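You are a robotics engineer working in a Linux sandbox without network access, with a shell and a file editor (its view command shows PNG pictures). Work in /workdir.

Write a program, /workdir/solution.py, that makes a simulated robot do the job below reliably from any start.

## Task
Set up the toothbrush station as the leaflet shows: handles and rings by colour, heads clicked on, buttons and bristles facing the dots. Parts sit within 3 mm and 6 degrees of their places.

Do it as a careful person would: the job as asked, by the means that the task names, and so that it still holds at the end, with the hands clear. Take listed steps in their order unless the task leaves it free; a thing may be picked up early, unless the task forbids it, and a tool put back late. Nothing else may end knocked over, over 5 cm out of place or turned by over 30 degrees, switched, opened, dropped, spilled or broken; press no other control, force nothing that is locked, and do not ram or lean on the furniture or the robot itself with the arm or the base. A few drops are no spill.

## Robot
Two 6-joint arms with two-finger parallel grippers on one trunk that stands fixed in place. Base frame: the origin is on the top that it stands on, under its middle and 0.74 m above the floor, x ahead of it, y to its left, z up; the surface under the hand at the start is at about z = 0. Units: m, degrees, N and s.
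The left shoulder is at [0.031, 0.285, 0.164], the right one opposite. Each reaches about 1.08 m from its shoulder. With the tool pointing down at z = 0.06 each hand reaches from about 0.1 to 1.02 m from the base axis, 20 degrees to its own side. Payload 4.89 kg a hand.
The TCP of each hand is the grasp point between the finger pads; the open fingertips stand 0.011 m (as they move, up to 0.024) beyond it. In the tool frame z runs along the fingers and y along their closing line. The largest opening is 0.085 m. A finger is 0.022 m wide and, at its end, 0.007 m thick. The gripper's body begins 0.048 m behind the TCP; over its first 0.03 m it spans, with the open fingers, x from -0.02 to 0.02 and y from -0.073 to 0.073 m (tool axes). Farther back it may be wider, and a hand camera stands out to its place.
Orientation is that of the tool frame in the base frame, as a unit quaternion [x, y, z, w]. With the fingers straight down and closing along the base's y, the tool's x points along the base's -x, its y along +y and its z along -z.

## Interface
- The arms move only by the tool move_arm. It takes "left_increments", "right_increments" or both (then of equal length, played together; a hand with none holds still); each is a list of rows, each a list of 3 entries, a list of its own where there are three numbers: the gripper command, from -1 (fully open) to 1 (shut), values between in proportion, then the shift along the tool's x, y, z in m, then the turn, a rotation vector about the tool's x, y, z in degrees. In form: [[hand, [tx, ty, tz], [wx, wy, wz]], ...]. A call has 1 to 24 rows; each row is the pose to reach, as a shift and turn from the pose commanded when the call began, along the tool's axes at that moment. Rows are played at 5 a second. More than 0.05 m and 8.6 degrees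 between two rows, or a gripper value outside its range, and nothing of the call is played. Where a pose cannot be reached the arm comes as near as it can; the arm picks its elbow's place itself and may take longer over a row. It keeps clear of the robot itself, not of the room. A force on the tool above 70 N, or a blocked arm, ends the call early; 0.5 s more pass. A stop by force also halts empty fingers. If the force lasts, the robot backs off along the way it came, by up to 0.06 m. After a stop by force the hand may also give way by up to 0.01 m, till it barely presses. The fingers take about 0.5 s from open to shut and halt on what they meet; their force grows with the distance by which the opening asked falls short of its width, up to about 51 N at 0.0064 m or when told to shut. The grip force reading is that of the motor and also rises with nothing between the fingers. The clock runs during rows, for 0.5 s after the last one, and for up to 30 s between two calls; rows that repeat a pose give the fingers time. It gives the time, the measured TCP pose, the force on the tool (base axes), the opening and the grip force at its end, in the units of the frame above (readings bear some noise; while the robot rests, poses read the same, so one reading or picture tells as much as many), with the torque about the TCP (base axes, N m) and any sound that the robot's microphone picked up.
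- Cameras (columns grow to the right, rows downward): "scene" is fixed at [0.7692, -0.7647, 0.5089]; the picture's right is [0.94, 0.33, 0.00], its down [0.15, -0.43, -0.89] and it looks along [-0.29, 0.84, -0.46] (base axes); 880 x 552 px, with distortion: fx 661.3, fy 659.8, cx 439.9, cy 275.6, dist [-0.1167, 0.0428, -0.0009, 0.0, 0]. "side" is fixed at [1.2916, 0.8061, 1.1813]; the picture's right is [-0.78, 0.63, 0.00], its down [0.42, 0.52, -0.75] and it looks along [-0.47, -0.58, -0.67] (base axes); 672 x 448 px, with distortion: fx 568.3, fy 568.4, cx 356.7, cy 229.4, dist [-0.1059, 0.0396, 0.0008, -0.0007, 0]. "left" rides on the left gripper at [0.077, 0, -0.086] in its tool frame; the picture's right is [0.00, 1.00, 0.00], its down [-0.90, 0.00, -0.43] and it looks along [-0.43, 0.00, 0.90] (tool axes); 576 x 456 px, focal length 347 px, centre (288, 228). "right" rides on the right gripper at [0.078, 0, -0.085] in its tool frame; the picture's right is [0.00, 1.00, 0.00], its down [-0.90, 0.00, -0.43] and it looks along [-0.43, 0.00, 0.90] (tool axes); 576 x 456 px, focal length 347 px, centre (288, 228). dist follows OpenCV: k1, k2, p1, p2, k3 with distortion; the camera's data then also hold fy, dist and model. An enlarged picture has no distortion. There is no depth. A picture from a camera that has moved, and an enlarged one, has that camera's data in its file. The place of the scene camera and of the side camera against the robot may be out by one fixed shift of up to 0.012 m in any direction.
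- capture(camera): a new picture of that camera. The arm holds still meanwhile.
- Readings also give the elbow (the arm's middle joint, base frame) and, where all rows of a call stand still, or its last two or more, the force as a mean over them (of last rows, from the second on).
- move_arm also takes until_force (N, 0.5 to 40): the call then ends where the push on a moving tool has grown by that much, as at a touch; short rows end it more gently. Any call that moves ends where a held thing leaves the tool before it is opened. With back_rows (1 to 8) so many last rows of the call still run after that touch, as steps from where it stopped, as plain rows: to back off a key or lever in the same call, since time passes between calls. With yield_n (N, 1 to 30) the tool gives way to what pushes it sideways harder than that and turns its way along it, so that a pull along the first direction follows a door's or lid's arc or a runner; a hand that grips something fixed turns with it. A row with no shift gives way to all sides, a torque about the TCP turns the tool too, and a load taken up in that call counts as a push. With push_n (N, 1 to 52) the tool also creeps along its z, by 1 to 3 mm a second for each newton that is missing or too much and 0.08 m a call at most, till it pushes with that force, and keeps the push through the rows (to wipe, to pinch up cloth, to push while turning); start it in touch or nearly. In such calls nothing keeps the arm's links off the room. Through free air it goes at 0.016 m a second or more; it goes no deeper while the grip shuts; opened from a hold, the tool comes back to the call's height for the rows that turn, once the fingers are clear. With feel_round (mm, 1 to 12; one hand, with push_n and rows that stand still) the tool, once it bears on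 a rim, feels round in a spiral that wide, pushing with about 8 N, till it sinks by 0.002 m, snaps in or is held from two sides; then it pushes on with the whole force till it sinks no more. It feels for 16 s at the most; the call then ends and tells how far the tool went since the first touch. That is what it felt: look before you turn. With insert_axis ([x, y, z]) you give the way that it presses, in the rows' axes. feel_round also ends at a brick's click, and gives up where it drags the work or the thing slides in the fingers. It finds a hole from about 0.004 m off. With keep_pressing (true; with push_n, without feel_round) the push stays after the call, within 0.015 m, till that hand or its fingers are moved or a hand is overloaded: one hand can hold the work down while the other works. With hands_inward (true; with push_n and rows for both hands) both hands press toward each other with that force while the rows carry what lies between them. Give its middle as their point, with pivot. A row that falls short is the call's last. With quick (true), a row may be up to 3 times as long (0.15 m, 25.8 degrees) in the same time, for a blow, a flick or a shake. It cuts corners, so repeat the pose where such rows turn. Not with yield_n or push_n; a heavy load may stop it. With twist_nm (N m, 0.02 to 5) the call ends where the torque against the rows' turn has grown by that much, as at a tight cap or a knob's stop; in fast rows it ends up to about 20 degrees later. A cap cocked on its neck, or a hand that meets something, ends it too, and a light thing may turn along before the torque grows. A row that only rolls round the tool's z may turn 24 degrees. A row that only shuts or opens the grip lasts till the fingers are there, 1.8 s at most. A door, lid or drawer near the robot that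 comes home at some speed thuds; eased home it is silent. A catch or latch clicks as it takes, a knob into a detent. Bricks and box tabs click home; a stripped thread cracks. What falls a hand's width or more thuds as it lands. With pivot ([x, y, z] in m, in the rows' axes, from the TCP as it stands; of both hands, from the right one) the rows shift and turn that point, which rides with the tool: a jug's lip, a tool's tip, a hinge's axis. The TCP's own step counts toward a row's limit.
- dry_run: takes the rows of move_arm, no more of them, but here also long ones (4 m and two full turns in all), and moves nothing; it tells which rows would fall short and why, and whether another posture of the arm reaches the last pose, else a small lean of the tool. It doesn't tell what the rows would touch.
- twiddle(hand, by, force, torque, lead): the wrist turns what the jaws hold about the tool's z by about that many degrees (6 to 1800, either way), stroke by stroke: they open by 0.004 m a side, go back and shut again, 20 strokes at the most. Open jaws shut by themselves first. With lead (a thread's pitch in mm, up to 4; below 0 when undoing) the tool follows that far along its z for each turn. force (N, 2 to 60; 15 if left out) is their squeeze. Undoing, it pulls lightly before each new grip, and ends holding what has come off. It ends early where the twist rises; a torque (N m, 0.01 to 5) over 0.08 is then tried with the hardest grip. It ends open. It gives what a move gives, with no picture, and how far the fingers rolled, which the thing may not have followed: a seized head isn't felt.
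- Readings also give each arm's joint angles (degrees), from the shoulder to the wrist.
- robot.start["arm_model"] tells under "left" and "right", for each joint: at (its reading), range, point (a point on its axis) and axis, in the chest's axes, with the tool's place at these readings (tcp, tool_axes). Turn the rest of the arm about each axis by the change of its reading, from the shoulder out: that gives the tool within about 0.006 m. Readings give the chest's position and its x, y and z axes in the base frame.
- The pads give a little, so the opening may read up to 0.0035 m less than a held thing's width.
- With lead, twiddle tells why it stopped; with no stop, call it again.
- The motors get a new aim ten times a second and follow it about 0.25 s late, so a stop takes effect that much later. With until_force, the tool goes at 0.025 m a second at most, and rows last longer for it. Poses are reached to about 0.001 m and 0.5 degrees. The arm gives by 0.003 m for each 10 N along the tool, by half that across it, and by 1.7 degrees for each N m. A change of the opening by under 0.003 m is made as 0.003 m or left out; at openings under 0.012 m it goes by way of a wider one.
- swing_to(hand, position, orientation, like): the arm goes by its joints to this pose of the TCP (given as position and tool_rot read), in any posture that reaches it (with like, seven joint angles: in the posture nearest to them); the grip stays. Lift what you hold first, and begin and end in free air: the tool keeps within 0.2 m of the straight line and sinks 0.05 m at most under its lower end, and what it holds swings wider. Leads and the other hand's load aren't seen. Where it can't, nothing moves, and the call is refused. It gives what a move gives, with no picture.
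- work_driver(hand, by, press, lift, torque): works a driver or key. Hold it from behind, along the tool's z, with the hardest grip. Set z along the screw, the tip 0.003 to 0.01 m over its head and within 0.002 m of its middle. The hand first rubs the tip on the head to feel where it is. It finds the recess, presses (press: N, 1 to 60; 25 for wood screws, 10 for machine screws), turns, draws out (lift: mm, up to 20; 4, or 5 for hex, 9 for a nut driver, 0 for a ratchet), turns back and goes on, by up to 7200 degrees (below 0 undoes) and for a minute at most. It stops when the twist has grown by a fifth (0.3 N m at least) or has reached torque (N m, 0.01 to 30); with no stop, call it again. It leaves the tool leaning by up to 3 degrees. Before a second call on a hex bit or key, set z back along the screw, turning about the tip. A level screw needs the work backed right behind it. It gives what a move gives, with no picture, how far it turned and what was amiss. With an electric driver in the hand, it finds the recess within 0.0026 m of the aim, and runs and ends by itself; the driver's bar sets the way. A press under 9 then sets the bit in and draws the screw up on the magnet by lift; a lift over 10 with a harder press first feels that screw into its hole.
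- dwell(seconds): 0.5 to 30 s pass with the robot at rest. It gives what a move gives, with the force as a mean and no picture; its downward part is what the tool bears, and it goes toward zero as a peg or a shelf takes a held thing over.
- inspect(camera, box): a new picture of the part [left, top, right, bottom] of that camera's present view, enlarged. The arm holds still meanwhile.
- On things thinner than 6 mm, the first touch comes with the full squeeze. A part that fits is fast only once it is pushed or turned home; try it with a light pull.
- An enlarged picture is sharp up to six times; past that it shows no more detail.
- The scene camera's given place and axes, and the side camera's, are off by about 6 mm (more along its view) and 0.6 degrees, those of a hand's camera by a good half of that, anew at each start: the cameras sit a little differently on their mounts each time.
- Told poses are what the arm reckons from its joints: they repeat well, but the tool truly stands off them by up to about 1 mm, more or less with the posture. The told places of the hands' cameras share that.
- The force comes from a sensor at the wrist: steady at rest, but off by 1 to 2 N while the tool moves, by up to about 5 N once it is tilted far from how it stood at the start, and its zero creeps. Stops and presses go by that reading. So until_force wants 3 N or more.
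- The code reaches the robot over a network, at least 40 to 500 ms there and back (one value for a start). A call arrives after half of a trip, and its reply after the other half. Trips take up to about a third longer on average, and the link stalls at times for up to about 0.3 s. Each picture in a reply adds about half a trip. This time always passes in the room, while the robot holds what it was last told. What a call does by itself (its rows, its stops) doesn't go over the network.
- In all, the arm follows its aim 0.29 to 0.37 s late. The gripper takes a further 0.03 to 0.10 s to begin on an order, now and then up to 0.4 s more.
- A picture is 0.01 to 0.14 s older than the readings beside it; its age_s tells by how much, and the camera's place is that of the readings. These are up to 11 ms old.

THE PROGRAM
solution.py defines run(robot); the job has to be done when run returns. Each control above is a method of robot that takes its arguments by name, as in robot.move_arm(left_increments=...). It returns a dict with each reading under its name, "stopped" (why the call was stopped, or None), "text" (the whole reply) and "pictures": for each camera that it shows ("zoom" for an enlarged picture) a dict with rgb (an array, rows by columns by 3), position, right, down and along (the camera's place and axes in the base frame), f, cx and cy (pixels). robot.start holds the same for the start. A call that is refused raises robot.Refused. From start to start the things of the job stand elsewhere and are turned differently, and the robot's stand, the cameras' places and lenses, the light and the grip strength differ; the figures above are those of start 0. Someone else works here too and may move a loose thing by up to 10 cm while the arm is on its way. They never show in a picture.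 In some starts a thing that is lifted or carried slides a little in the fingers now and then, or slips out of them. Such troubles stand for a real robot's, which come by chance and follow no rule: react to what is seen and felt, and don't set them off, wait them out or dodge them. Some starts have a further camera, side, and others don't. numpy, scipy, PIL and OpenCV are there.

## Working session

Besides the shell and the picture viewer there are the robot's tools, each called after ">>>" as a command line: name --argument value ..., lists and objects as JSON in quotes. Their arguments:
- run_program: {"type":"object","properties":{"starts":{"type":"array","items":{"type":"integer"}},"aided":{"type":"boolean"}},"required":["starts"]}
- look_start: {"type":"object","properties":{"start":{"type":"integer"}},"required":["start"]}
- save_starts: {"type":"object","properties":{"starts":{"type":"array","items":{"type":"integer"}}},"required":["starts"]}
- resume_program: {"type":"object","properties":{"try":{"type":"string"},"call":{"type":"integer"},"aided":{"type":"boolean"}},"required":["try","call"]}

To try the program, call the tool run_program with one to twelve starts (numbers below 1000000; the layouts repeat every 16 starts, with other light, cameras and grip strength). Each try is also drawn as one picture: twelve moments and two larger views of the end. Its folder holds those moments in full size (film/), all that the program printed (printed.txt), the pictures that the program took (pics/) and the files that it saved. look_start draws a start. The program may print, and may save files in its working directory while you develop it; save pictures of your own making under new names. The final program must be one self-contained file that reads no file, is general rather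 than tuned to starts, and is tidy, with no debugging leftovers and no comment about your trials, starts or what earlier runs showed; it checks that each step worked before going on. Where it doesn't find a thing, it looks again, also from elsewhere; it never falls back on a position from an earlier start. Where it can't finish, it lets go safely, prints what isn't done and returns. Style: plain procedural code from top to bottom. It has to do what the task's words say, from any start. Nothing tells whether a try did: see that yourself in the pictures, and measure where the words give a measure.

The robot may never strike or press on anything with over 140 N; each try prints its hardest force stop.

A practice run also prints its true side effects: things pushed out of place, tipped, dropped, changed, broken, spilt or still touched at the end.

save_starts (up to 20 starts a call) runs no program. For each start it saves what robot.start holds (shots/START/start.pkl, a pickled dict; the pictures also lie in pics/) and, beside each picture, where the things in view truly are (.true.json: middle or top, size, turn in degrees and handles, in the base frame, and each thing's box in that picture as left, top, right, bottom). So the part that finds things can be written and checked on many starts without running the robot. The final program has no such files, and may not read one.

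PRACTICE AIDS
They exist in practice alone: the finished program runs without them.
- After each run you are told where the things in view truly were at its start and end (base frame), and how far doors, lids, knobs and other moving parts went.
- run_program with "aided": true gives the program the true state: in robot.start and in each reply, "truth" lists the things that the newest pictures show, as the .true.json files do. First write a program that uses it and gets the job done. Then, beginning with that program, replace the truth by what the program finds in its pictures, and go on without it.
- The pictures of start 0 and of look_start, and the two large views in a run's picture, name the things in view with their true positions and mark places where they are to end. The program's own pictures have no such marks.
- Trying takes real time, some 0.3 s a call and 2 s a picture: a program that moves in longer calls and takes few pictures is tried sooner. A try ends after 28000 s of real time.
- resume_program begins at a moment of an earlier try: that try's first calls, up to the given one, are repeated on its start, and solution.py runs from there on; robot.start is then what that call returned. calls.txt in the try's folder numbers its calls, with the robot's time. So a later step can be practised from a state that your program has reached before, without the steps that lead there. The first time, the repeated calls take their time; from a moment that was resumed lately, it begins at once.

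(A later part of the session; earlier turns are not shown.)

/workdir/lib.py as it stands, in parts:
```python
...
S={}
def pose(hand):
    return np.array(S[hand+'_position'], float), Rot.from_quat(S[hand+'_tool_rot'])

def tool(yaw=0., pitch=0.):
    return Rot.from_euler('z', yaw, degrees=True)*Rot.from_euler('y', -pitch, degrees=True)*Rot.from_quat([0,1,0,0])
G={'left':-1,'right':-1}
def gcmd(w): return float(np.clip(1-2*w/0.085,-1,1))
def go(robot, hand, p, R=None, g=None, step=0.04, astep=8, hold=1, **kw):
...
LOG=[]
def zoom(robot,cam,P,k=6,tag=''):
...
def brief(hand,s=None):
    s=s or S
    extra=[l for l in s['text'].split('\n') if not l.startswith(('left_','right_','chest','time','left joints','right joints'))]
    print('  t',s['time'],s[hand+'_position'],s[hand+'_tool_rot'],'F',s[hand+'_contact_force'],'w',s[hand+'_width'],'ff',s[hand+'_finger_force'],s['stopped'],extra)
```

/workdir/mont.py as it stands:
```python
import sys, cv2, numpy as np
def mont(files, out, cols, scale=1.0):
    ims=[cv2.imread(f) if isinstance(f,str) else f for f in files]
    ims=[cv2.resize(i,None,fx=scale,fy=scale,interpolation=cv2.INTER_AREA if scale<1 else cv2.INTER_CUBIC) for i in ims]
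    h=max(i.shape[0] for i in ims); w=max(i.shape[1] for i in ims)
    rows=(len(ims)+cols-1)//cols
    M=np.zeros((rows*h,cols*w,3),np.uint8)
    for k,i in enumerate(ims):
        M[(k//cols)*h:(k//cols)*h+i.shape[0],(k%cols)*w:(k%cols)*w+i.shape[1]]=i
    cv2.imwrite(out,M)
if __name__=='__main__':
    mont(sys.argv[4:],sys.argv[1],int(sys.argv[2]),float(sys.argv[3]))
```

View /workdir/m1.png

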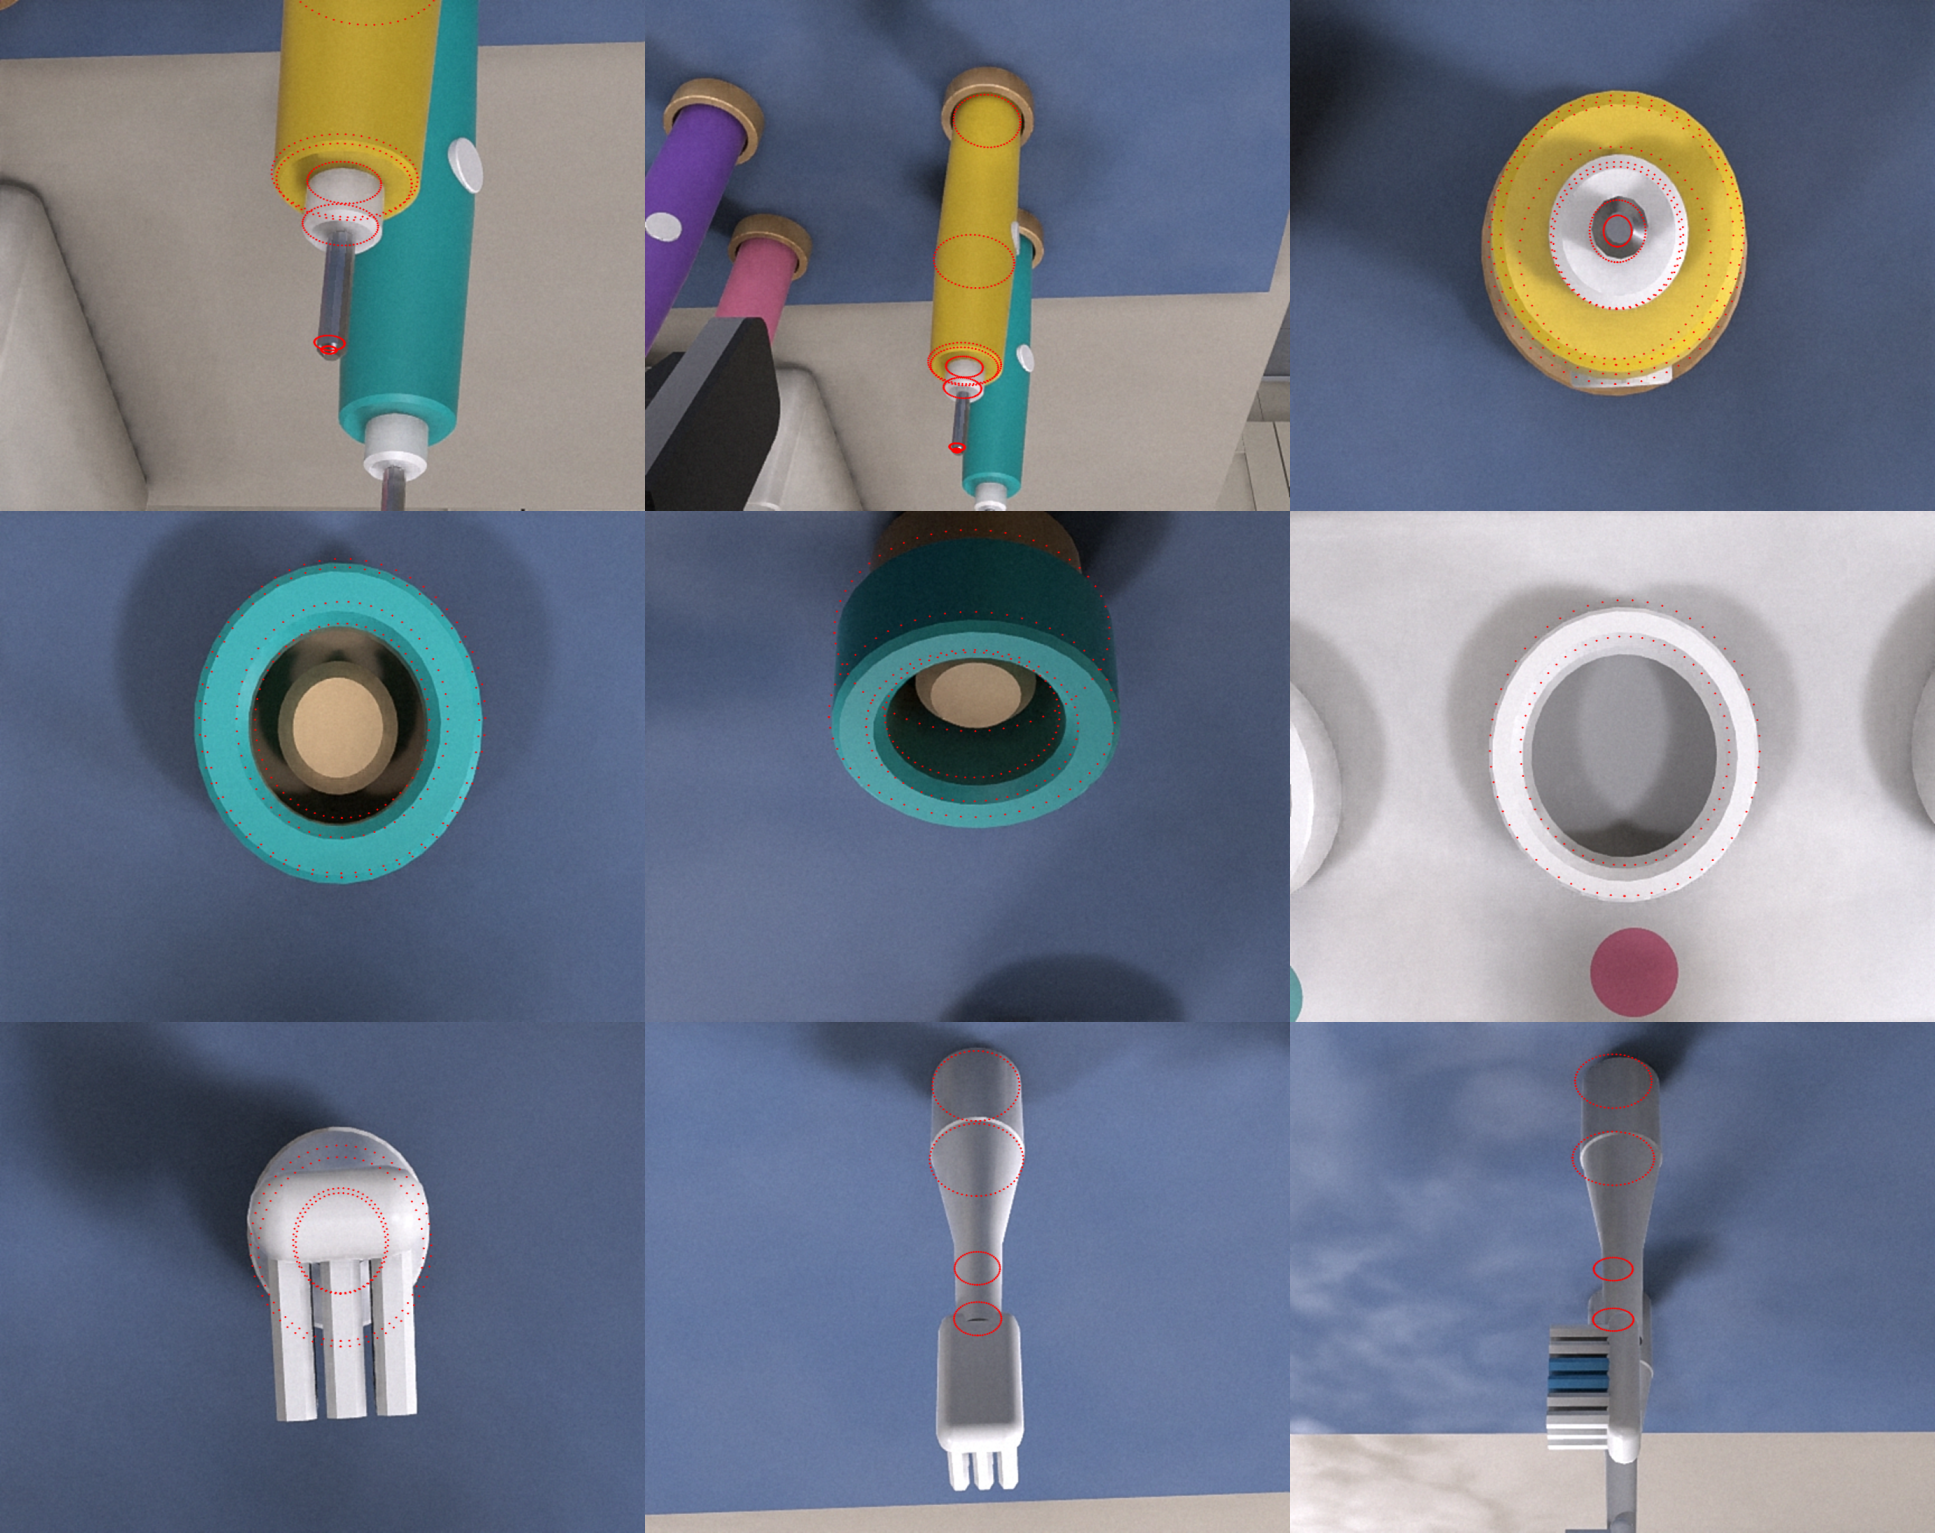

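```bash
cd /workdir; cat lib.py > solution.py; cat >> solution.py <<'E'
def at(robot,hand,p,R=None,g=None):
    for i in range(3):
        go(robot,hand,p,R,g)
        if np.linalg.norm(pose(hand)[0]-p)<0.0003: break
def grip(robot,hand,g):
    G[hand]=g
    S.update(robot.move_arm(**{hand+'_increments':[[g,[0,0,0],[0,0,0]]]*2})); brief(hand)
def down(robot,hand,d,step=0.002,**kw):
    n=int(np.ceil(abs(d)/step))
    S.update(robot.move_arm(**{hand+'_increments':[[G[hand],[0,0,d*(k+1)/n],[0,0,0]] for k in range(n)]},**kw)); brief(hand)
def tr(r,name):
    print('   truth',[(t['centre'],t['yaw'],t['tilt']) for t in r['truth'] if t['name']==name])
def run(robot):
    S.update(robot.start); h='right'
    go(robot,'left',[0.45,0.35,0.33],tool())
    H=np.array([0.5571,-0.2902,0]); n=np.array([np.cos(.054),np.sin(.054),0])
    K=np.array([0.5651,-0.044,0])-0.0313*n
    R=tool(93)
    at(robot,h,H+[0,0,0.22],R,gcmd(0.042)); at(robot,h,H+[0,0,0.115],R); brief(h)
    zoom(robot,h,H+[0,0,0.1],1)
    grip(robot,h,1)
    zoom(robot,h,H+[0,0,0.1],1); zoom(robot,'scene',H+[0,0,0.12],4)
    go(robot,h,H+[0,0,0.17],R); brief(h)
    zoom(robot,h,H+[0,0,0.13],2)
    at(robot,h,K+[0,0,0.17],R); brief(h)
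    at(robot,h,K+[0,0,0.154],R); brief(h)
    zoom(robot,h,K+[0,0,0.07],2.5); tr(zoom(robot,'scene',K+[0,0,0.06],6),'toothbrush handle')
    down(robot,h,0.04,until_force=6)
    grip(robot,h,gcmd(0.042))
    go(robot,h,K+[0,0,0.24],R)
    tr(zoom(robot,'scene',K+[0,0,0.09],3),'toothbrush handle')
    print('ring')
    P=np.array([0.4003,-0.1678,0]); R=tool(93)
    at(robot,h,P+[0,0,0.24],R,gcmd(0.035)); at(robot,h,P+[0,0,0.0385],R); brief(h)
    grip(robot,h,1)
    zoom(robot,h,P+[0,0,0.02],3)
    go(robot,h,P+[0,0,0.24],R); brief(h)
    at(robot,h,K+[0,0,0.24],R);at(robot,h,K+[0,0,0.204],R)
    zoom(robot,h,K+[0,0,0.175],3);zoom(robot,'scene',K+[0,0,0.175],6)
    down(robot,h,0.045,until_force=5)
    zoom(robot,h,K+[0,0,0.15],3);zoom(robot,'scene',K+[0,0,0.155],6)
    grip(robot,h,gcmd(0.035))
    go(robot,h,K+[0,0,0.24],R)
    tr(zoom(robot,'scene',K+[0,0,0.155],6),'marker ring')
    print('head')
    P=np.array([0.5506,0.1250,0]); R=tool(3)
    at(robot,h,P+[0,0,0.24],R,gcmd(0.03)); at(robot,h,P+[0,0,0.086],R); brief(h)
    grip(robot,h,1)
    zoom(robot,h,P+[0,0,0.05],2.5)
    go(robot,h,P+[0,0,0.28],R); brief(h)
    zoom(robot,'scene',P+[0,0,0.02],6)
    at(robot,h,K+[0,0,0.28],R);at(robot,h,K+[0,0,0.258],R)
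    zoom(robot,h,K+[0,0,0.19],3);zoom(robot,'scene',K+[0,0,0.2],5)
    down(robot,h,0.035,until_force=5)
    tr(zoom(robot,'scene',K+[0,0,0.18],5),'brush head')
    for i in range(8):
        down(robot,h,0.002,step=0.001)
        if S[h+'_contact_force'][2]>45: break
    tr(zoom(robot,'scene',K+[0,0,0.18],5),'brush head')
    go(robot,h,pose(h)[0]+[0,0,0.008]); brief(h)
    grip(robot,h,gcmd(0.035))
    go(robot,h,K+[0,0,0.3],R)
    tr(zoom(robot,'scene',K+[0,0,0.18],5),'brush head')
    pickle.dump(LOG,open('log.pkl','wb'))
E
```

```text
(no output)
```

>>> run_program --starts '[0]' --aided true

```text
start 0: the program ran to its end; ended at 87 s after 73 calls; force stops 0; side effects: none; picture: runs/006_start0/film.png
truly, at the start (base frame, m): charging stand middle [0.54, -0.076, 0.025], turned 93.0 degrees; toothbrush handle middle [0.56, -0.365, 0.084], turned 118.0 degrees; marker ring middle [0.397, -0.112, 0.018], turned 93.0 degrees; toothbrush handle middle [0.451, -0.371, 0.084], turned 53.0 degrees; marker ring middle [0.391, -0.001, 0.018], turned 93.0 degrees; toothbrush handle middle [0.556, -0.29, 0.084], turned 93.0 degrees; marker ring middle [0.4, -0.168, 0.018], turned 93.0 degrees; toothbrush handle middle [0.447, -0.296, 0.084], turned 148.0 degrees; marker ring middle [0.394, -0.056, 0.018], turned 93.0 degrees; brush head middle [0.551, 0.125, 0.047], turned 93.0 degrees; brush head middle [0.548, 0.2, 0.047], turned 93.0 degrees; brush head middle [0.452, 0.12, 0.047], turned 93.0 degrees; brush head middle [0.448, 0.195, 0.047], turned 93.0 degrees; blue work board middle [0.51, -0.077, 0.01], turned 93.0 degrees; leaflet middle [0.207, -0.097, 0.133], turned 88.0 degrees; blue pyjama top middle [0.291, -0.592, 0.036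], its own corners (two of the hem, then the upper outer ends) [[0.296, -0.671, 0.005], [0.286, -0.599, 0.005], [0.389, -0.543, 0.005], [0.214, -0.647, 0.005]], the middle of its top edge [0.312, -0.508, 0.009], 20% lying open
truly, at the end (base frame, m): charging stand middle [0.54, -0.076, 0.025], turned 93.0 degrees; toothbrush handle middle [0.56, -0.365, 0.084], turned 118.0 degrees; marker ring middle [0.397, -0.112, 0.018], turned 93.0 degrees; toothbrush handle middle [0.451, -0.371, 0.084], turned 53.0 degrees; marker ring middle [0.391, -0.001, 0.018], turned 93.0 degrees; toothbrush handle middle [0.533, -0.045, 0.1], turned 93.0 degrees; marker ring middle [0.534, -0.045, 0.153], turned 93.0 degrees; toothbrush handle middle [0.447, -0.296, 0.084], turned 148.0 degrees; marker ring middle [0.394, -0.056, 0.018], turned 93.0 degrees; brush head middle [0.535, -0.045, 0.201], turned 93.0 degrees; brush head middle [0.548, 0.2, 0.047], turned 93.0 degrees; brush head middle [0.452, 0.12, 0.047], turned 93.0 degrees; brush head middle [0.448, 0.195, 0.047], turned 93.0 degrees; blue work board middle [0.51, -0.077, 0.01], turned 93.0 degrees; peg middle [0.425, 0.4, 0.008], turned 80.0 degrees; peg tray middle [0.31, 0.41, 0.015], turned 90.0 degrees
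]
  t 51.4 [0.5346, -0.0452, 0.1738] [0.727, -0.687, 0.001, -0.001] F [0.0, -0.1, 0.4] w 0.0348 ff 0.1 None []
   truth [([0.397, -0.112, 0.018], 93.0, 0), ([0.391, -0.001, 0.018], 93.0, 0), ([0.534, -0.046, 0.153], 93.0, 0), ([0.394, -0.056, 0.018], 93.0, 0)]
head
  t 62.7 [0.5503, 0.125, 0.0853] [-0.027, 1.0, 0.0, 0.001] F [-0.4, -0.4, 0.2] w 0.0296 ff 0.1 None []
  t 64.0 [0.5503, 0.125, 0.0853] [-0.027, 1.0, 0.0, 0.001] F [-0.2, -0.8, 0.6] w 0.0109 ff 51.2 None []
  t 66.1 [0.5508, 0.1246, 0.28] [-0.027, 1.0, 0.0, 0.001] F [-0.3, -0.3, -0.3] w 0.0109 ff 50.3 None []
  t 73.4 [0.5343, -0.0454, 0.2465] [-0.027, 1.0, 0.0, 0.001] F [-0.4, -0.7, -0.6] w 0.0109 ff 51.0 stopped in row 9 (right hand): the force on the tool changed by as much as was asked; the commanded pose now lies on the row's line, as far along as the tool got ["stopped in row 9 (right hand): the force on the tool changed by as much as was asked; the commanded pose now lies on the row's line, as far along as the tool got"]
   truth [([0.535, -0.045, 0.208], 93.0, 0), ([0.548, 0.2, 0.047], 93.0, 0), ([0.452, 0.12, 0.047], 93.0, 0), ([0.448, 0.195, 0.047], 93.0, 0)]
  t 74.8 [0.5337, -0.0457, 0.2466] [-0.027, 1.0, 0.0, 0.002] F [-0.5, -0.2, 3.5] w 0.0109 ff 50.8 None []
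  t 75.9 [0.534, -0.0455, 0.2465] [-0.027, 1.0, 0.0, 0.002] F [-0.7, -0.5, 7.4] w 0.0109 ff 50.5 None []
  t 77.0 [0.5343, -0.0451, 0.2457] [-0.027, 1.0, 0.0, 0.003] F [-0.8, -0.7, 10.8] w 0.0109 ff 50.5 None []
  t 78.2 [0.5341, -0.0453, 0.2423] [-0.027, 1.0, 0.0, 0.003] F [-0.7, -0.2, 7.8] w 0.0109 ff 50.7 None []
  t 79.3 [0.5345, -0.0452, 0.2408] [-0.027, 1.0, 0.0, 0.002] F [-0.6, -0.4, 8.4] w 0.0109 ff 50.8 None []
  t 80.5 [0.5343, -0.0452, 0.2403] [-0.027, 1.0, 0.001, 0.003] F [-0.6, -0.8, 13.7] w 0.0109 ff 50.6 None []
  t 81.7 [0.5339, -0.0451, 0.2399] [-0.027, 1.0, 0.001, 0.004] F [-0.7, -0.6, 16.2] w 0.0109 ff 50.7 None []
  t 82.8 [0.5347, -0.045, 0.2394] [-0.027, 1.0, 0.001, 0.004] F [-1.3, -1.0, 19.9] w 0.0109 ff 51.4 None []
   truth [([0.536, -0.045, 0.201], 93.0, 0), ([0.548, 0.2, 0.047], 93.0, 0), ([0.452, 0.12, 0.047], 93.0, 0), ([0.448, 0.195, 0.047], 93.0, 0)]
  t 84.2 [0.5339, -0.045, 0.2395] [-0.027, 1.0, 0.0, 0.002] F [0.2, -0.1, 3.7] w 0.0109 ff 50.7 None []
  t 85.5 [0.5337, -0.045, 0.2386] [-0.027, 1.0, 0.0, 0.002] F [-0.5, -0.1, 0.6] w 0.0356 ff 0.0 None []
   truth [([0.535, -0.045, 0.201], 93.0, 0), ([0.548, 0.2, 0.047], 93.0, 0), ([0.452, 0.12, 0.047], 93.0, 0), ([0.448, 0.195, 0.047], 93.0, 0)]
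```

```bash
cd /workdir; cut -c1-260 runs/006_start0/printed.txt | head -24; python3 - <<'E'
import pickle, cv2
from mont import mont
L=pickle.load(open('runs/006_start0/log.pkl','rb'))
mont([cv2.resize(l['rgb'][...,::-1],None,fx=400/l['rgb'].shape[0],fy=400/l['rgb'].shape[0],interpolation=cv2.INTER_AREA)[:,(66 if l['cam']=='scene' else 0):][:,:505] for l in L],'m1.png',5,0.75)
E
```

```text
  t 9.5 [0.557, -0.2908, 0.1148] [0.726, -0.688, 0.0, 0.002] F [-0.4, 0.1, -0.5] w 0.0424 ff 0.1 None []
  t 11.1 [0.5571, -0.2907, 0.1148] [0.726, -0.688, 0.0, 0.003] F [-0.9, -0.6, -0.2] w 0.0252 ff 51.0 None []
  t 12.8 [0.5568, -0.2898, 0.1707] [0.726, -0.688, 0.001, -0.001] F [-0.3, 0.1, -1.0] w 0.0252 ff 50.5 None []
  t 16.5 [0.5336, -0.0457, 0.1699] [0.726, -0.688, 0.001, -0.001] F [-0.4, -0.6, -0.6] w 0.0252 ff 51.3 None []
  t 18.8 [0.5338, -0.0457, 0.1538] [0.726, -0.688, 0.001, -0.001] F [-0.3, -0.4, -0.7] w 0.0252 ff 50.8 None []
   truth [([0.56, -0.365, 0.084], 118.0, 0), ([0.451, -0.371, 0.084], 53.0, 0), ([0.533, -0.045, 0.122], 93.0, 1), ([0.447, -0.296, 0.084], 148.0, 0)]
  t 22.8 [0.534, -0.0452, 0.1309] [0.726, -0.688, 0.001, -0.001] F [-0.5, -0.8, 0.5] w 0.0252 ff 50.5 stopped in row 14 (right hand): the force on the tool changed by as much as was asked; the commanded pose now lies on the row's line, as far along as the tool
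  t 24.2 [0.534, -0.0452, 0.1309] [0.726, -0.688, 0.001, -0.001] F [-0.5, -0.8, 0.7] w 0.0421 ff 0.0 None []
   truth [([0.56, -0.365, 0.084], 118.0, 0), ([0.451, -0.371, 0.084], 53.0, 0), ([0.534, -0.045, 0.1], 93.0, 0), ([0.447, -0.296, 0.084], 148.0, 0)]
ring
  t 34.7 [0.4004, -0.1678, 0.0386] [0.726, -0.688, -0.001, 0.003] F [-0.7, -0.4, 0.2] w 0.0351 ff 0.0 None []
  t 36.0 [0.4004, -0.1678, 0.0386] [0.726, -0.688, -0.002, 0.003] F [-0.9, -0.2, 0.1] w 0.0187 ff 51.0 None []
  t 38.4 [0.3989, -0.1668, 0.2404] [0.726, -0.688, 0.0, 0.0] F [-0.8, -0.2, -0.2] w 0.0187 ff 50.6 None []
  t 49.6 [0.5346, -0.0452, 0.1738] [0.727, -0.687, 0.001, -0.001] F [-0.6, -0.1, 1.3] w 0.0187 ff 50.6 stopped in row 19 (right hand): the force on the tool changed by as much as was asked; the commanded pose now lies on the row's line, as far along as the too
  t 51.4 [0.5346, -0.0452, 0.1738] [0.727, -0.687, 0.001, -0.001] F [0.0, -0.1, 0.4] w 0.0348 ff 0.1 None []
   truth [([0.397, -0.112, 0.018], 93.0, 0), ([0.391, -0.001, 0.018], 93.0, 0), ([0.534, -0.046, 0.153], 93.0, 0), ([0.394, -0.056, 0.018], 93.0, 0)]
head
  t 62.7 [0.5503, 0.125, 0.0853] [-0.027, 1.0, 0.0, 0.001] F [-0.4, -0.4, 0.2] w 0.0296 ff 0.1 None []
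  t 64.0 [0.5503, 0.125, 0.0853] [-0.027, 1.0, 0.0, 0.001] F [-0.2, -0.8, 0.6] w 0.0109 ff 51.2 None []
  t 66.1 [0.5508, 0.1246, 0.28] [-0.027, 1.0, 0.0, 0.001] F [-0.3, -0.3, -0.3] w 0.0109 ff 50.3 None []
  t 73.4 [0.5343, -0.0454, 0.2465] [-0.027, 1.0, 0.0, 0.001] F [-0.4, -0.7, -0.6] w 0.0109 ff 51.0 stopped in row 9 (right hand): the force on the tool changed by as much as was asked; the commanded pose now lies on the row's line, as far along as the tool got
   truth [([0.535, -0.045, 0.208], 93.0, 0), ([0.548, 0.2, 0.047], 93.0, 0), ([0.452, 0.12, 0.047], 93.0, 0), ([0.448, 0.195, 0.047], 93.0, 0)]
  t 74.8 [0.5337, -0.0457, 0.2466] [-0.027, 1.0, 0.0, 0.002] F [-0.5, -0.2, 3.5] w 0.0109 ff 50.8 None []
  t 75.9 [0.534, -0.0455, 0.2465] [-0.027, 1.0, 0.0, 0.002] F [-0.7, -0.5, 7.4] w 0.0109 ff 50.5 None []
```

View /workdir/m1.png

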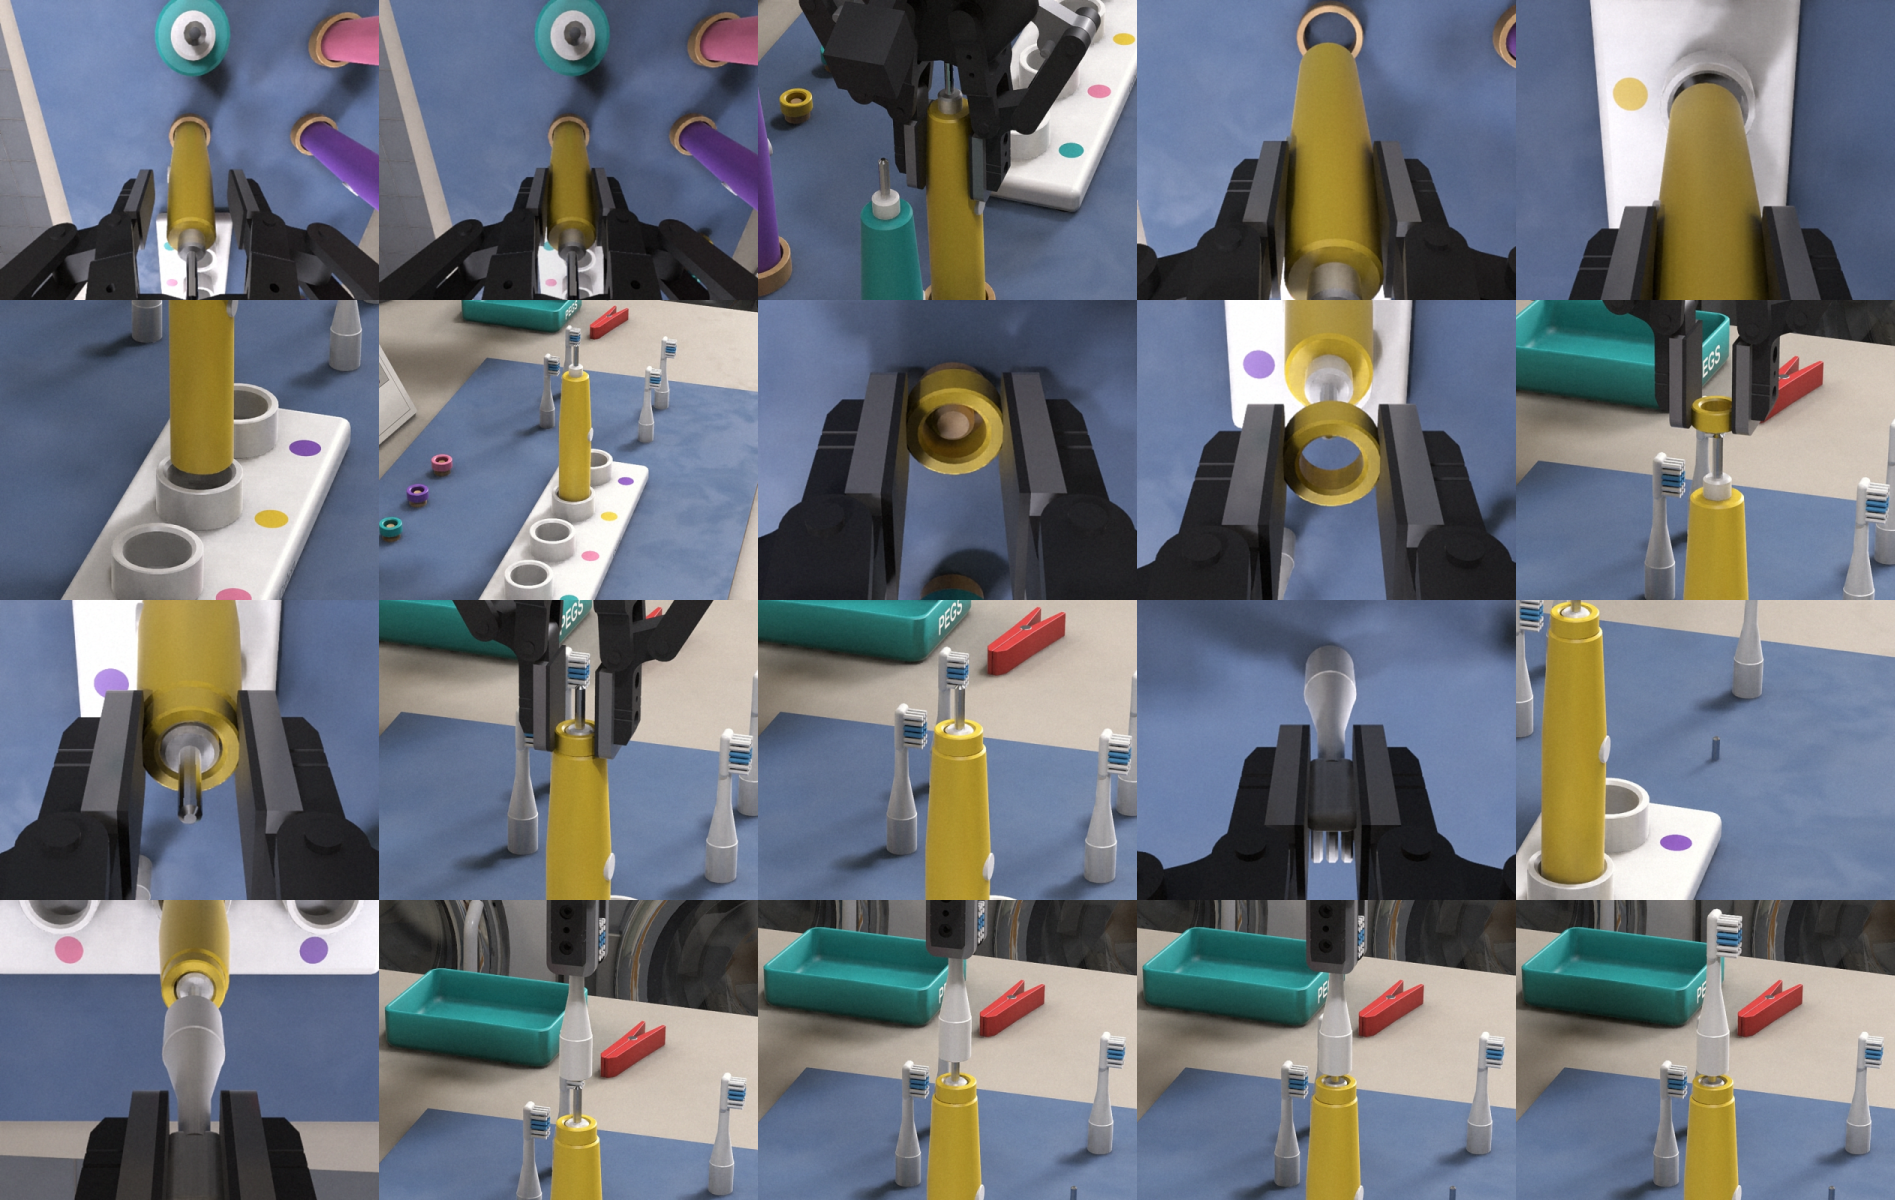

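```bash
cd /workdir; tail -18 runs/006_start0/calls.txt | tr '\n' ';'; cat >> lib.py <<'E'
def at(robot,hand,p,R=None,g=None):
    for i in range(3):
        go(robot,hand,p,R,g)
        if np.linalg.norm(pose(hand)[0]-p)<0.0003: break
def grip(robot,hand,g):
    G[hand]=g
    S.update(robot.move_arm(**{hand+'_increments':[[g,[0,0,0],[0,0,0]]]*2})); brief(hand)
def down(robot,hand,d,step=0.002,**kw):
    n=int(np.ceil(abs(d)/step))
    S.update(robot.move_arm(**{hand+'_increments':[[G[hand],[0,0,d*(k+1)/n],[0,0,0]] for k in range(n)]},**kw)); brief(hand)
def tr(r,name):
    print('   truth',[(t['centre'],t['yaw'],t['tilt']) for t in r['truth'] if t['name']==name])
E
sed -i "s/s\['stopped'\],extra)/[e[:150] for e in extra])/" lib.py
cat lib.py > solution.py; cat >> solution.py <<'E'
def run(robot):
    S.update(robot.start); h='right'; G[h]=1
    K=np.array([0.534,-0.045,0])
    robot.start['pictures']=robot.capture(camera='scene')['pictures']
    for i in range(12):
        down(robot,h,0.002,step=0.001)
        if S[h+'_contact_force'][2]>52: break
    tr(zoom(robot,'scene',K+[0,0,0.18],5),'brush head')
    for i in range(12):
        down(robot,h,-0.002,step=0.001)
        if S[h+'_contact_force'][2]<-2: break
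    tr(zoom(robot,'scene',K+[0,0,0.18],5),'brush head')
    grip(robot,h,gcmd(0.035))
    go(robot,h,K+[0,0,0.3])
    r=zoom(robot,'scene',K+[0,0,0.18],5);tr(r,'brush head');tr(r,'toothbrush handle')
    pickle.dump(LOG,open('log.pkl','wb'))
E
```

```text
56 70.6 s move_arm;57 70.7 s inspect;58 70.9 s inspect;59 73.4 s move_arm;60 73.6 s inspect;61 74.8 s move_arm;62 75.9 s move_arm;63 77.0 s move_arm;64 78.2 s move_arm;65 79.3 s move_arm;66 80.5 s move_arm;67 81.7 s move_arm;68 82.8 s move_arm;69 82.9 s inspect;70 84.2 s move_arm;71 85.5 s move_arm;72 86.9 s move_arm;73 87.0 s inspect;
```

>>> resume_program --try "runs/006_start0" --call 68 --aided true

```text
start 0: the program ran to its end; ended at 114 s after 30 calls; force stops 0; side effects: none; picture: runs/007_start0/film.png
truly, at the start (base frame, m): charging stand middle [0.54, -0.076, 0.025], turned 93.0 degrees; toothbrush handle middle [0.56, -0.365, 0.084], turned 118.0 degrees; marker ring middle [0.397, -0.112, 0.018], turned 93.0 degrees; toothbrush handle middle [0.451, -0.371, 0.084], turned 53.0 degrees; marker ring middle [0.391, -0.001, 0.018], turned 93.0 degrees; toothbrush handle middle [0.556, -0.29, 0.084], turned 93.0 degrees; marker ring middle [0.4, -0.168, 0.018], turned 93.0 degrees; toothbrush handle middle [0.447, -0.296, 0.084], turned 148.0 degrees; marker ring middle [0.394, -0.056, 0.018], turned 93.0 degrees; brush head middle [0.551, 0.125, 0.047], turned 93.0 degrees; brush head middle [0.548, 0.2, 0.047], turned 93.0 degrees; brush head middle [0.452, 0.12, 0.047], turned 93.0 degrees; brush head middle [0.448, 0.195, 0.047], turned 93.0 degrees; blue work board middle [0.51, -0.077, 0.01], turned 93.0 degrees; leaflet middle [0.207, -0.097, 0.133], turned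 88.0 degrees; blue pyjama top middle [0.291, -0.592, 0.036], its own corners (two of the hem, then the upper outer ends) [[0.296, -0.671, 0.005], [0.286, -0.599, 0.005], [0.389, -0.543, 0.005], [0.214, -0.647, 0.005]], the middle of its top edge [0.312, -0.508, 0.009], 20% lying open
truly, at the end (base frame, m): charging stand middle [0.54, -0.076, 0.025], turned 93.0 degrees; toothbrush handle middle [0.56, -0.365, 0.084], turned 118.0 degrees; marker ring middle [0.397, -0.112, 0.018], turned 93.0 degrees; toothbrush handle middle [0.451, -0.371, 0.084], turned 53.0 degrees; marker ring middle [0.391, 0.0, 0.018], turned 93.0 degrees; toothbrush handle middle [0.532, -0.046, 0.1], turned 93.0 degrees; marker ring middle [0.533, -0.046, 0.153], turned 93.0 degrees; toothbrush handle middle [0.447, -0.296, 0.084], turned 148.0 degrees; marker ring middle [0.394, -0.056, 0.018], turned 93.0 degrees; brush head middle [0.535, -0.046, 0.196], turned 93.0 degrees; brush head middle [0.548, 0.2, 0.047], turned 93.0 degrees; brush head middle [0.452, 0.12, 0.047], turned 93.0 degrees; brush head middle [0.448, 0.195, 0.047], turned 93.0 degrees; blue work board middle [0.51, -0.077, 0.01], turned 93.0 degrees; peg middle [0.425, 0.4, 0.008], turned 80.0 degrees; peg tray middle [0.31, 0.41, 0.015], turned 90.0 degrees
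-0.027, 1.0, 0.002, 0.008] F [-1.2, -0.6, 34.4] w 0.0109 ff 50.6 []
  t 92.2 [0.5353, -0.0453, 0.2332] [-0.027, 1.0, 0.002, 0.008] F [-1.4, -0.5, 38.8] w 0.0109 ff 50.8 []
  t 93.4 [0.5354, -0.0451, 0.2332] [-0.027, 1.0, 0.002, 0.008] F [-1.6, -1.0, 42.4] w 0.0109 ff 50.3 []
  t 94.6 [0.5358, -0.0448, 0.2331] [-0.027, 1.0, 0.002, 0.008] F [-1.9, -1.0, 47.1] w 0.0109 ff 50.9 []
  t 95.7 [0.5355, -0.0447, 0.2244] [-0.027, 1.0, 0.001, 0.008] F [-1.1, -0.8, 33.5] w 0.0109 ff 50.8 []
  t 97.0 [0.5355, -0.0447, 0.2244] [-0.027, 1.0, 0.001, 0.008] F [-1.0, -0.9, 37.1] w 0.0109 ff 51.2 []
   truth [([0.537, -0.045, 0.195], 93.0, 0), ([0.548, 0.2, 0.047], 93.0, 0), ([0.452, 0.12, 0.047], 93.0, 0), ([0.448, 0.195, 0.047], 93.0, 0)]
  t 98.3 [0.5354, -0.0447, 0.2244] [-0.027, 1.0, 0.001, 0.008] F [-0.7, -1.0, 32.7] w 0.0109 ff 50.4 []
  t 99.5 [0.5352, -0.0448, 0.2244] [-0.027, 1.0, 0.002, 0.008] F [0.0, -0.3, 28.2] w 0.0109 ff 50.8 []
  t 100.7 [0.5349, -0.0447, 0.2245] [-0.027, 1.0, 0.002, 0.009] F [0.5, -0.3, 23.7] w 0.0109 ff 50.9 []
  t 101.8 [0.5348, -0.0448, 0.2245] [-0.027, 1.0, 0.002, 0.008] F [0.6, 0.0, 19.7] w 0.0109 ff 51.0 []
  t 103.0 [0.535, -0.0447, 0.2245] [-0.027, 1.0, 0.001, 0.007] F [0.3, 0.0, 17.5] w 0.0109 ff 50.8 []
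  t 104.1 [0.5342, -0.0452, 0.2246] [-0.027, 1.0, 0.002, 0.007] F [0.6, 0.2, 11.3] w 0.0109 ff 50.6 []
  t 105.3 [0.5342, -0.0453, 0.2247] [-0.027, 1.0, 0.001, 0.006] F [0.7, 0.0, 9.2] w 0.0109 ff 50.8 []
  t 106.4 [0.5338, -0.0454, 0.2247] [-0.027, 1.0, 0.001, 0.005] F [0.5, 0.0, 5.2] w 0.0109 ff 50.2 []
  t 107.5 [0.5341, -0.0454, 0.2248] [-0.027, 1.0, 0.0, 0.003] F [0.0, 0.2, 0.7] w 0.0109 ff 50.7 []
  t 108.7 [0.5337, -0.0456, 0.2267] [-0.027, 1.0, 0.0, 0.003] F [0.5, -0.5, -0.3] w 0.0109 ff 50.5 []
  t 109.8 [0.5337, -0.0457, 0.2285] [-0.027, 1.0, 0.0, 0.002] F [-0.1, -0.1, -0.2] w 0.0109 ff 50.6 []
  t 111.0 [0.5339, -0.0457, 0.2308] [-0.027, 1.0, 0.0, 0.002] F [0.1, -0.6, -1.2] w 0.0109 ff 50.0 []
   truth [([0.535, -0.046, 0.202], 93.0, 1), ([0.548, 0.2, 0.047], 93.0, 0), ([0.452, 0.12, 0.047], 93.0, 0), ([0.448, 0.195, 0.047], 93.0, 0)]
  t 112.5 [0.5339, -0.0457, 0.2309] [-0.027, 1.0, 0.0, 0.002] F [0.0, -0.6, -0.3] w 0.0351 ff 0.0 []
   truth [([0.535, -0.046, 0.196], 93.0, 1), ([0.548, 0.2, 0.047], 93.0, 0), ([0.452, 0.12, 0.047], 93.0, 0), ([0.448, 0.195, 0.047], 93.0, 0)]
   truth [([0.56, -0.365, 0.084], 118.0, 0), ([0.451, -0.371, 0.084], 53.0, 0), ([0.532, -0.046, 0.1], 93.0, 0), ([0.447, -0.296, 0.084], 148.0, 0)]
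```

```bash
cd /workdir; cut -c1-260 runs/007_start0/printed.txt | head -9; python3 - <<'E'
import pickle, cv2
from mont import mont
L=pickle.load(open('runs/007_start0/log.pkl','rb'))
mont([l['rgb'][...,::-1][:,200:680] for l in L],'m1.png',3,1)
print(L[0]['S']['text'])
E
```

```text
  t 84.2 [0.5345, -0.0449, 0.2389] [-0.027, 1.0, 0.001, 0.004] F [-1.1, -0.8, 21.7] w 0.0109 ff 50.8 []
  t 85.3 [0.5343, -0.0448, 0.2382] [-0.027, 1.0, 0.001, 0.005] F [-1.1, -1.1, 24.8] w 0.0109 ff 51.0 []
  t 86.5 [0.5347, -0.0449, 0.2382] [-0.027, 1.0, 0.002, 0.005] F [-1.1, -1.0, 28.7] w 0.0109 ff 50.8 []
  t 87.6 [0.535, -0.0447, 0.2342] [-0.027, 1.0, 0.001, 0.004] F [-0.7, -0.8, 23.4] w 0.0109 ff 50.8 ['heard: snap']
  t 88.8 [0.5345, -0.0448, 0.2341] [-0.027, 1.0, 0.002, 0.006] F [-1.0, -1.2, 27.8] w 0.0109 ff 50.5 []
  t 89.9 [0.535, -0.0445, 0.234] [-0.027, 1.0, 0.002, 0.006] F [-1.8, -0.9, 31.8] w 0.0109 ff 50.5 []
  t 91.1 [0.5353, -0.0455, 0.2333] [-0.027, 1.0, 0.002, 0.008] F [-1.2, -0.6, 34.4] w 0.0109 ff 50.6 []
  t 92.2 [0.5353, -0.0453, 0.2332] [-0.027, 1.0, 0.002, 0.008] F [-1.4, -0.5, 38.8] w 0.0109 ff 50.8 []
  t 93.4 [0.5354, -0.0451, 0.2332] [-0.027, 1.0, 0.002, 0.008] F [-1.6, -1.0, 42.4] w 0.0109 ff 50.3 []
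time: 97.0
left_position: [0.4495, 0.3498, 0.3298]
left_tool_rot: [0.0, 1.0, -0.002, 0.0]
left_contact_force: [0.3, 0.0, 0.1]
left_ft_torque: [0.02, 0.05, 0.02]
left_width: 0.0853
left_finger_force: 0.0
left_joint angles: [-9.6, -16.3, 0.0, 106.3, 90.0, 89.9, -9.7]
left_elbow: [-0.0558, 0.3931, 0.572]
right_position: [0.5355, -0.0447, 0.2244]
right_tool_rot: [-0.027, 1.0, 0.001, 0.008]
right_contact_force: [-1.0, -0.9, 37.1]
right_ft_torque: [-0.07, 0.0, 0.0]
right_width: 0.0109
right_finger_force: 51.2
right_joint angles: [25.6, 15.2, 0.0, 91.1, 107.1, 90.2, 22.5]
right_elbow: [0.1571, -0.366, 0.5741]
right joints allow a turn about the tool's z of: [150.0, -190.0]
chest position: [-0.0001, 0.0001, 0.1639]
chest axes: [[1.0, 0.0, 0.0006], [0.0, 1.0, -0.0001], [-0.0006, 0.0001, 1.0]]
```

View /workdir/m1.png

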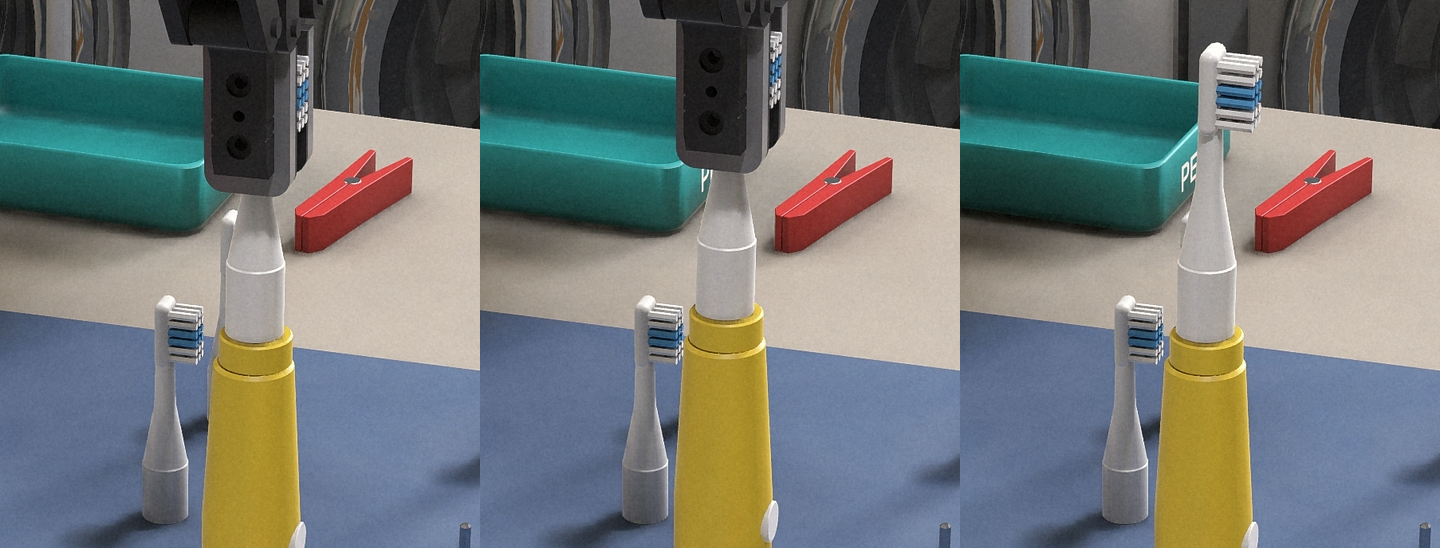

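```bash
cd /workdir; cat lib.py > solution.py; cat >> solution.py <<'E'
def run(robot):
    S.update(robot.start); h='right'
    go(robot,'left',[0.45,0.35,0.33],tool())
    C=list(pose(h)); C[1]=tool()
    def mv(p,R,hold=1,step=0.04,tag=''):
        p0,R0=C
        d=R0.inv().apply(np.array(p)-p0); w=np.degrees((R0.inv()*R).as_rotvec())
        n=max(1,int(np.ceil(max(np.linalg.norm(d)/step,np.linalg.norm(w)/8))))
        rows=[[-1,(d*min(k+1,n)/n).tolist(),(w*min(k+1,n)/n).tolist()] for k in range(min(n+hold,24))]
        S.update(robot.move_arm(right_increments=rows)); C[:]=np.array(p),R
        rep(tag)
    def rep(tag):
        p,R=pose(h); print(tag.ljust(8),np.round((p-C[0])*1e3,1),np.round(np.degrees((R*C[1].inv()).as_rotvec()),2))
    for P,yaw in (([0.55,-0.29,0.26],93),([0.53,-0.05,0.2],93),([0.4,-0.1,0.1],3),([0.53,0.02,0.2],3)):
        P=np.array(P); R=tool(yaw)
        mv(P+[0,0,0.06],R,tag='far')
        S.update(robot.dwell(seconds=1)); rep('dwell')
        mv(P+[0,0,0.02],R,tag='down40',step=0.02)
        S.update(robot.dwell(seconds=3)); rep('dwell3')
        for k in range(3): mv(C[0]+[0.0003,0,0],R,tag='x+.3')
        for k in range(3): mv(C[0]+[0,0.0003,0],R,tag='y+.3')
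        for k in range(4): mv(C[0]+[0,0,-0.005],R,tag='z-5',step=0.002)
        mv(C[0]+[0,0,0.06],R,tag='up')
E
```

```text
(no output)
```

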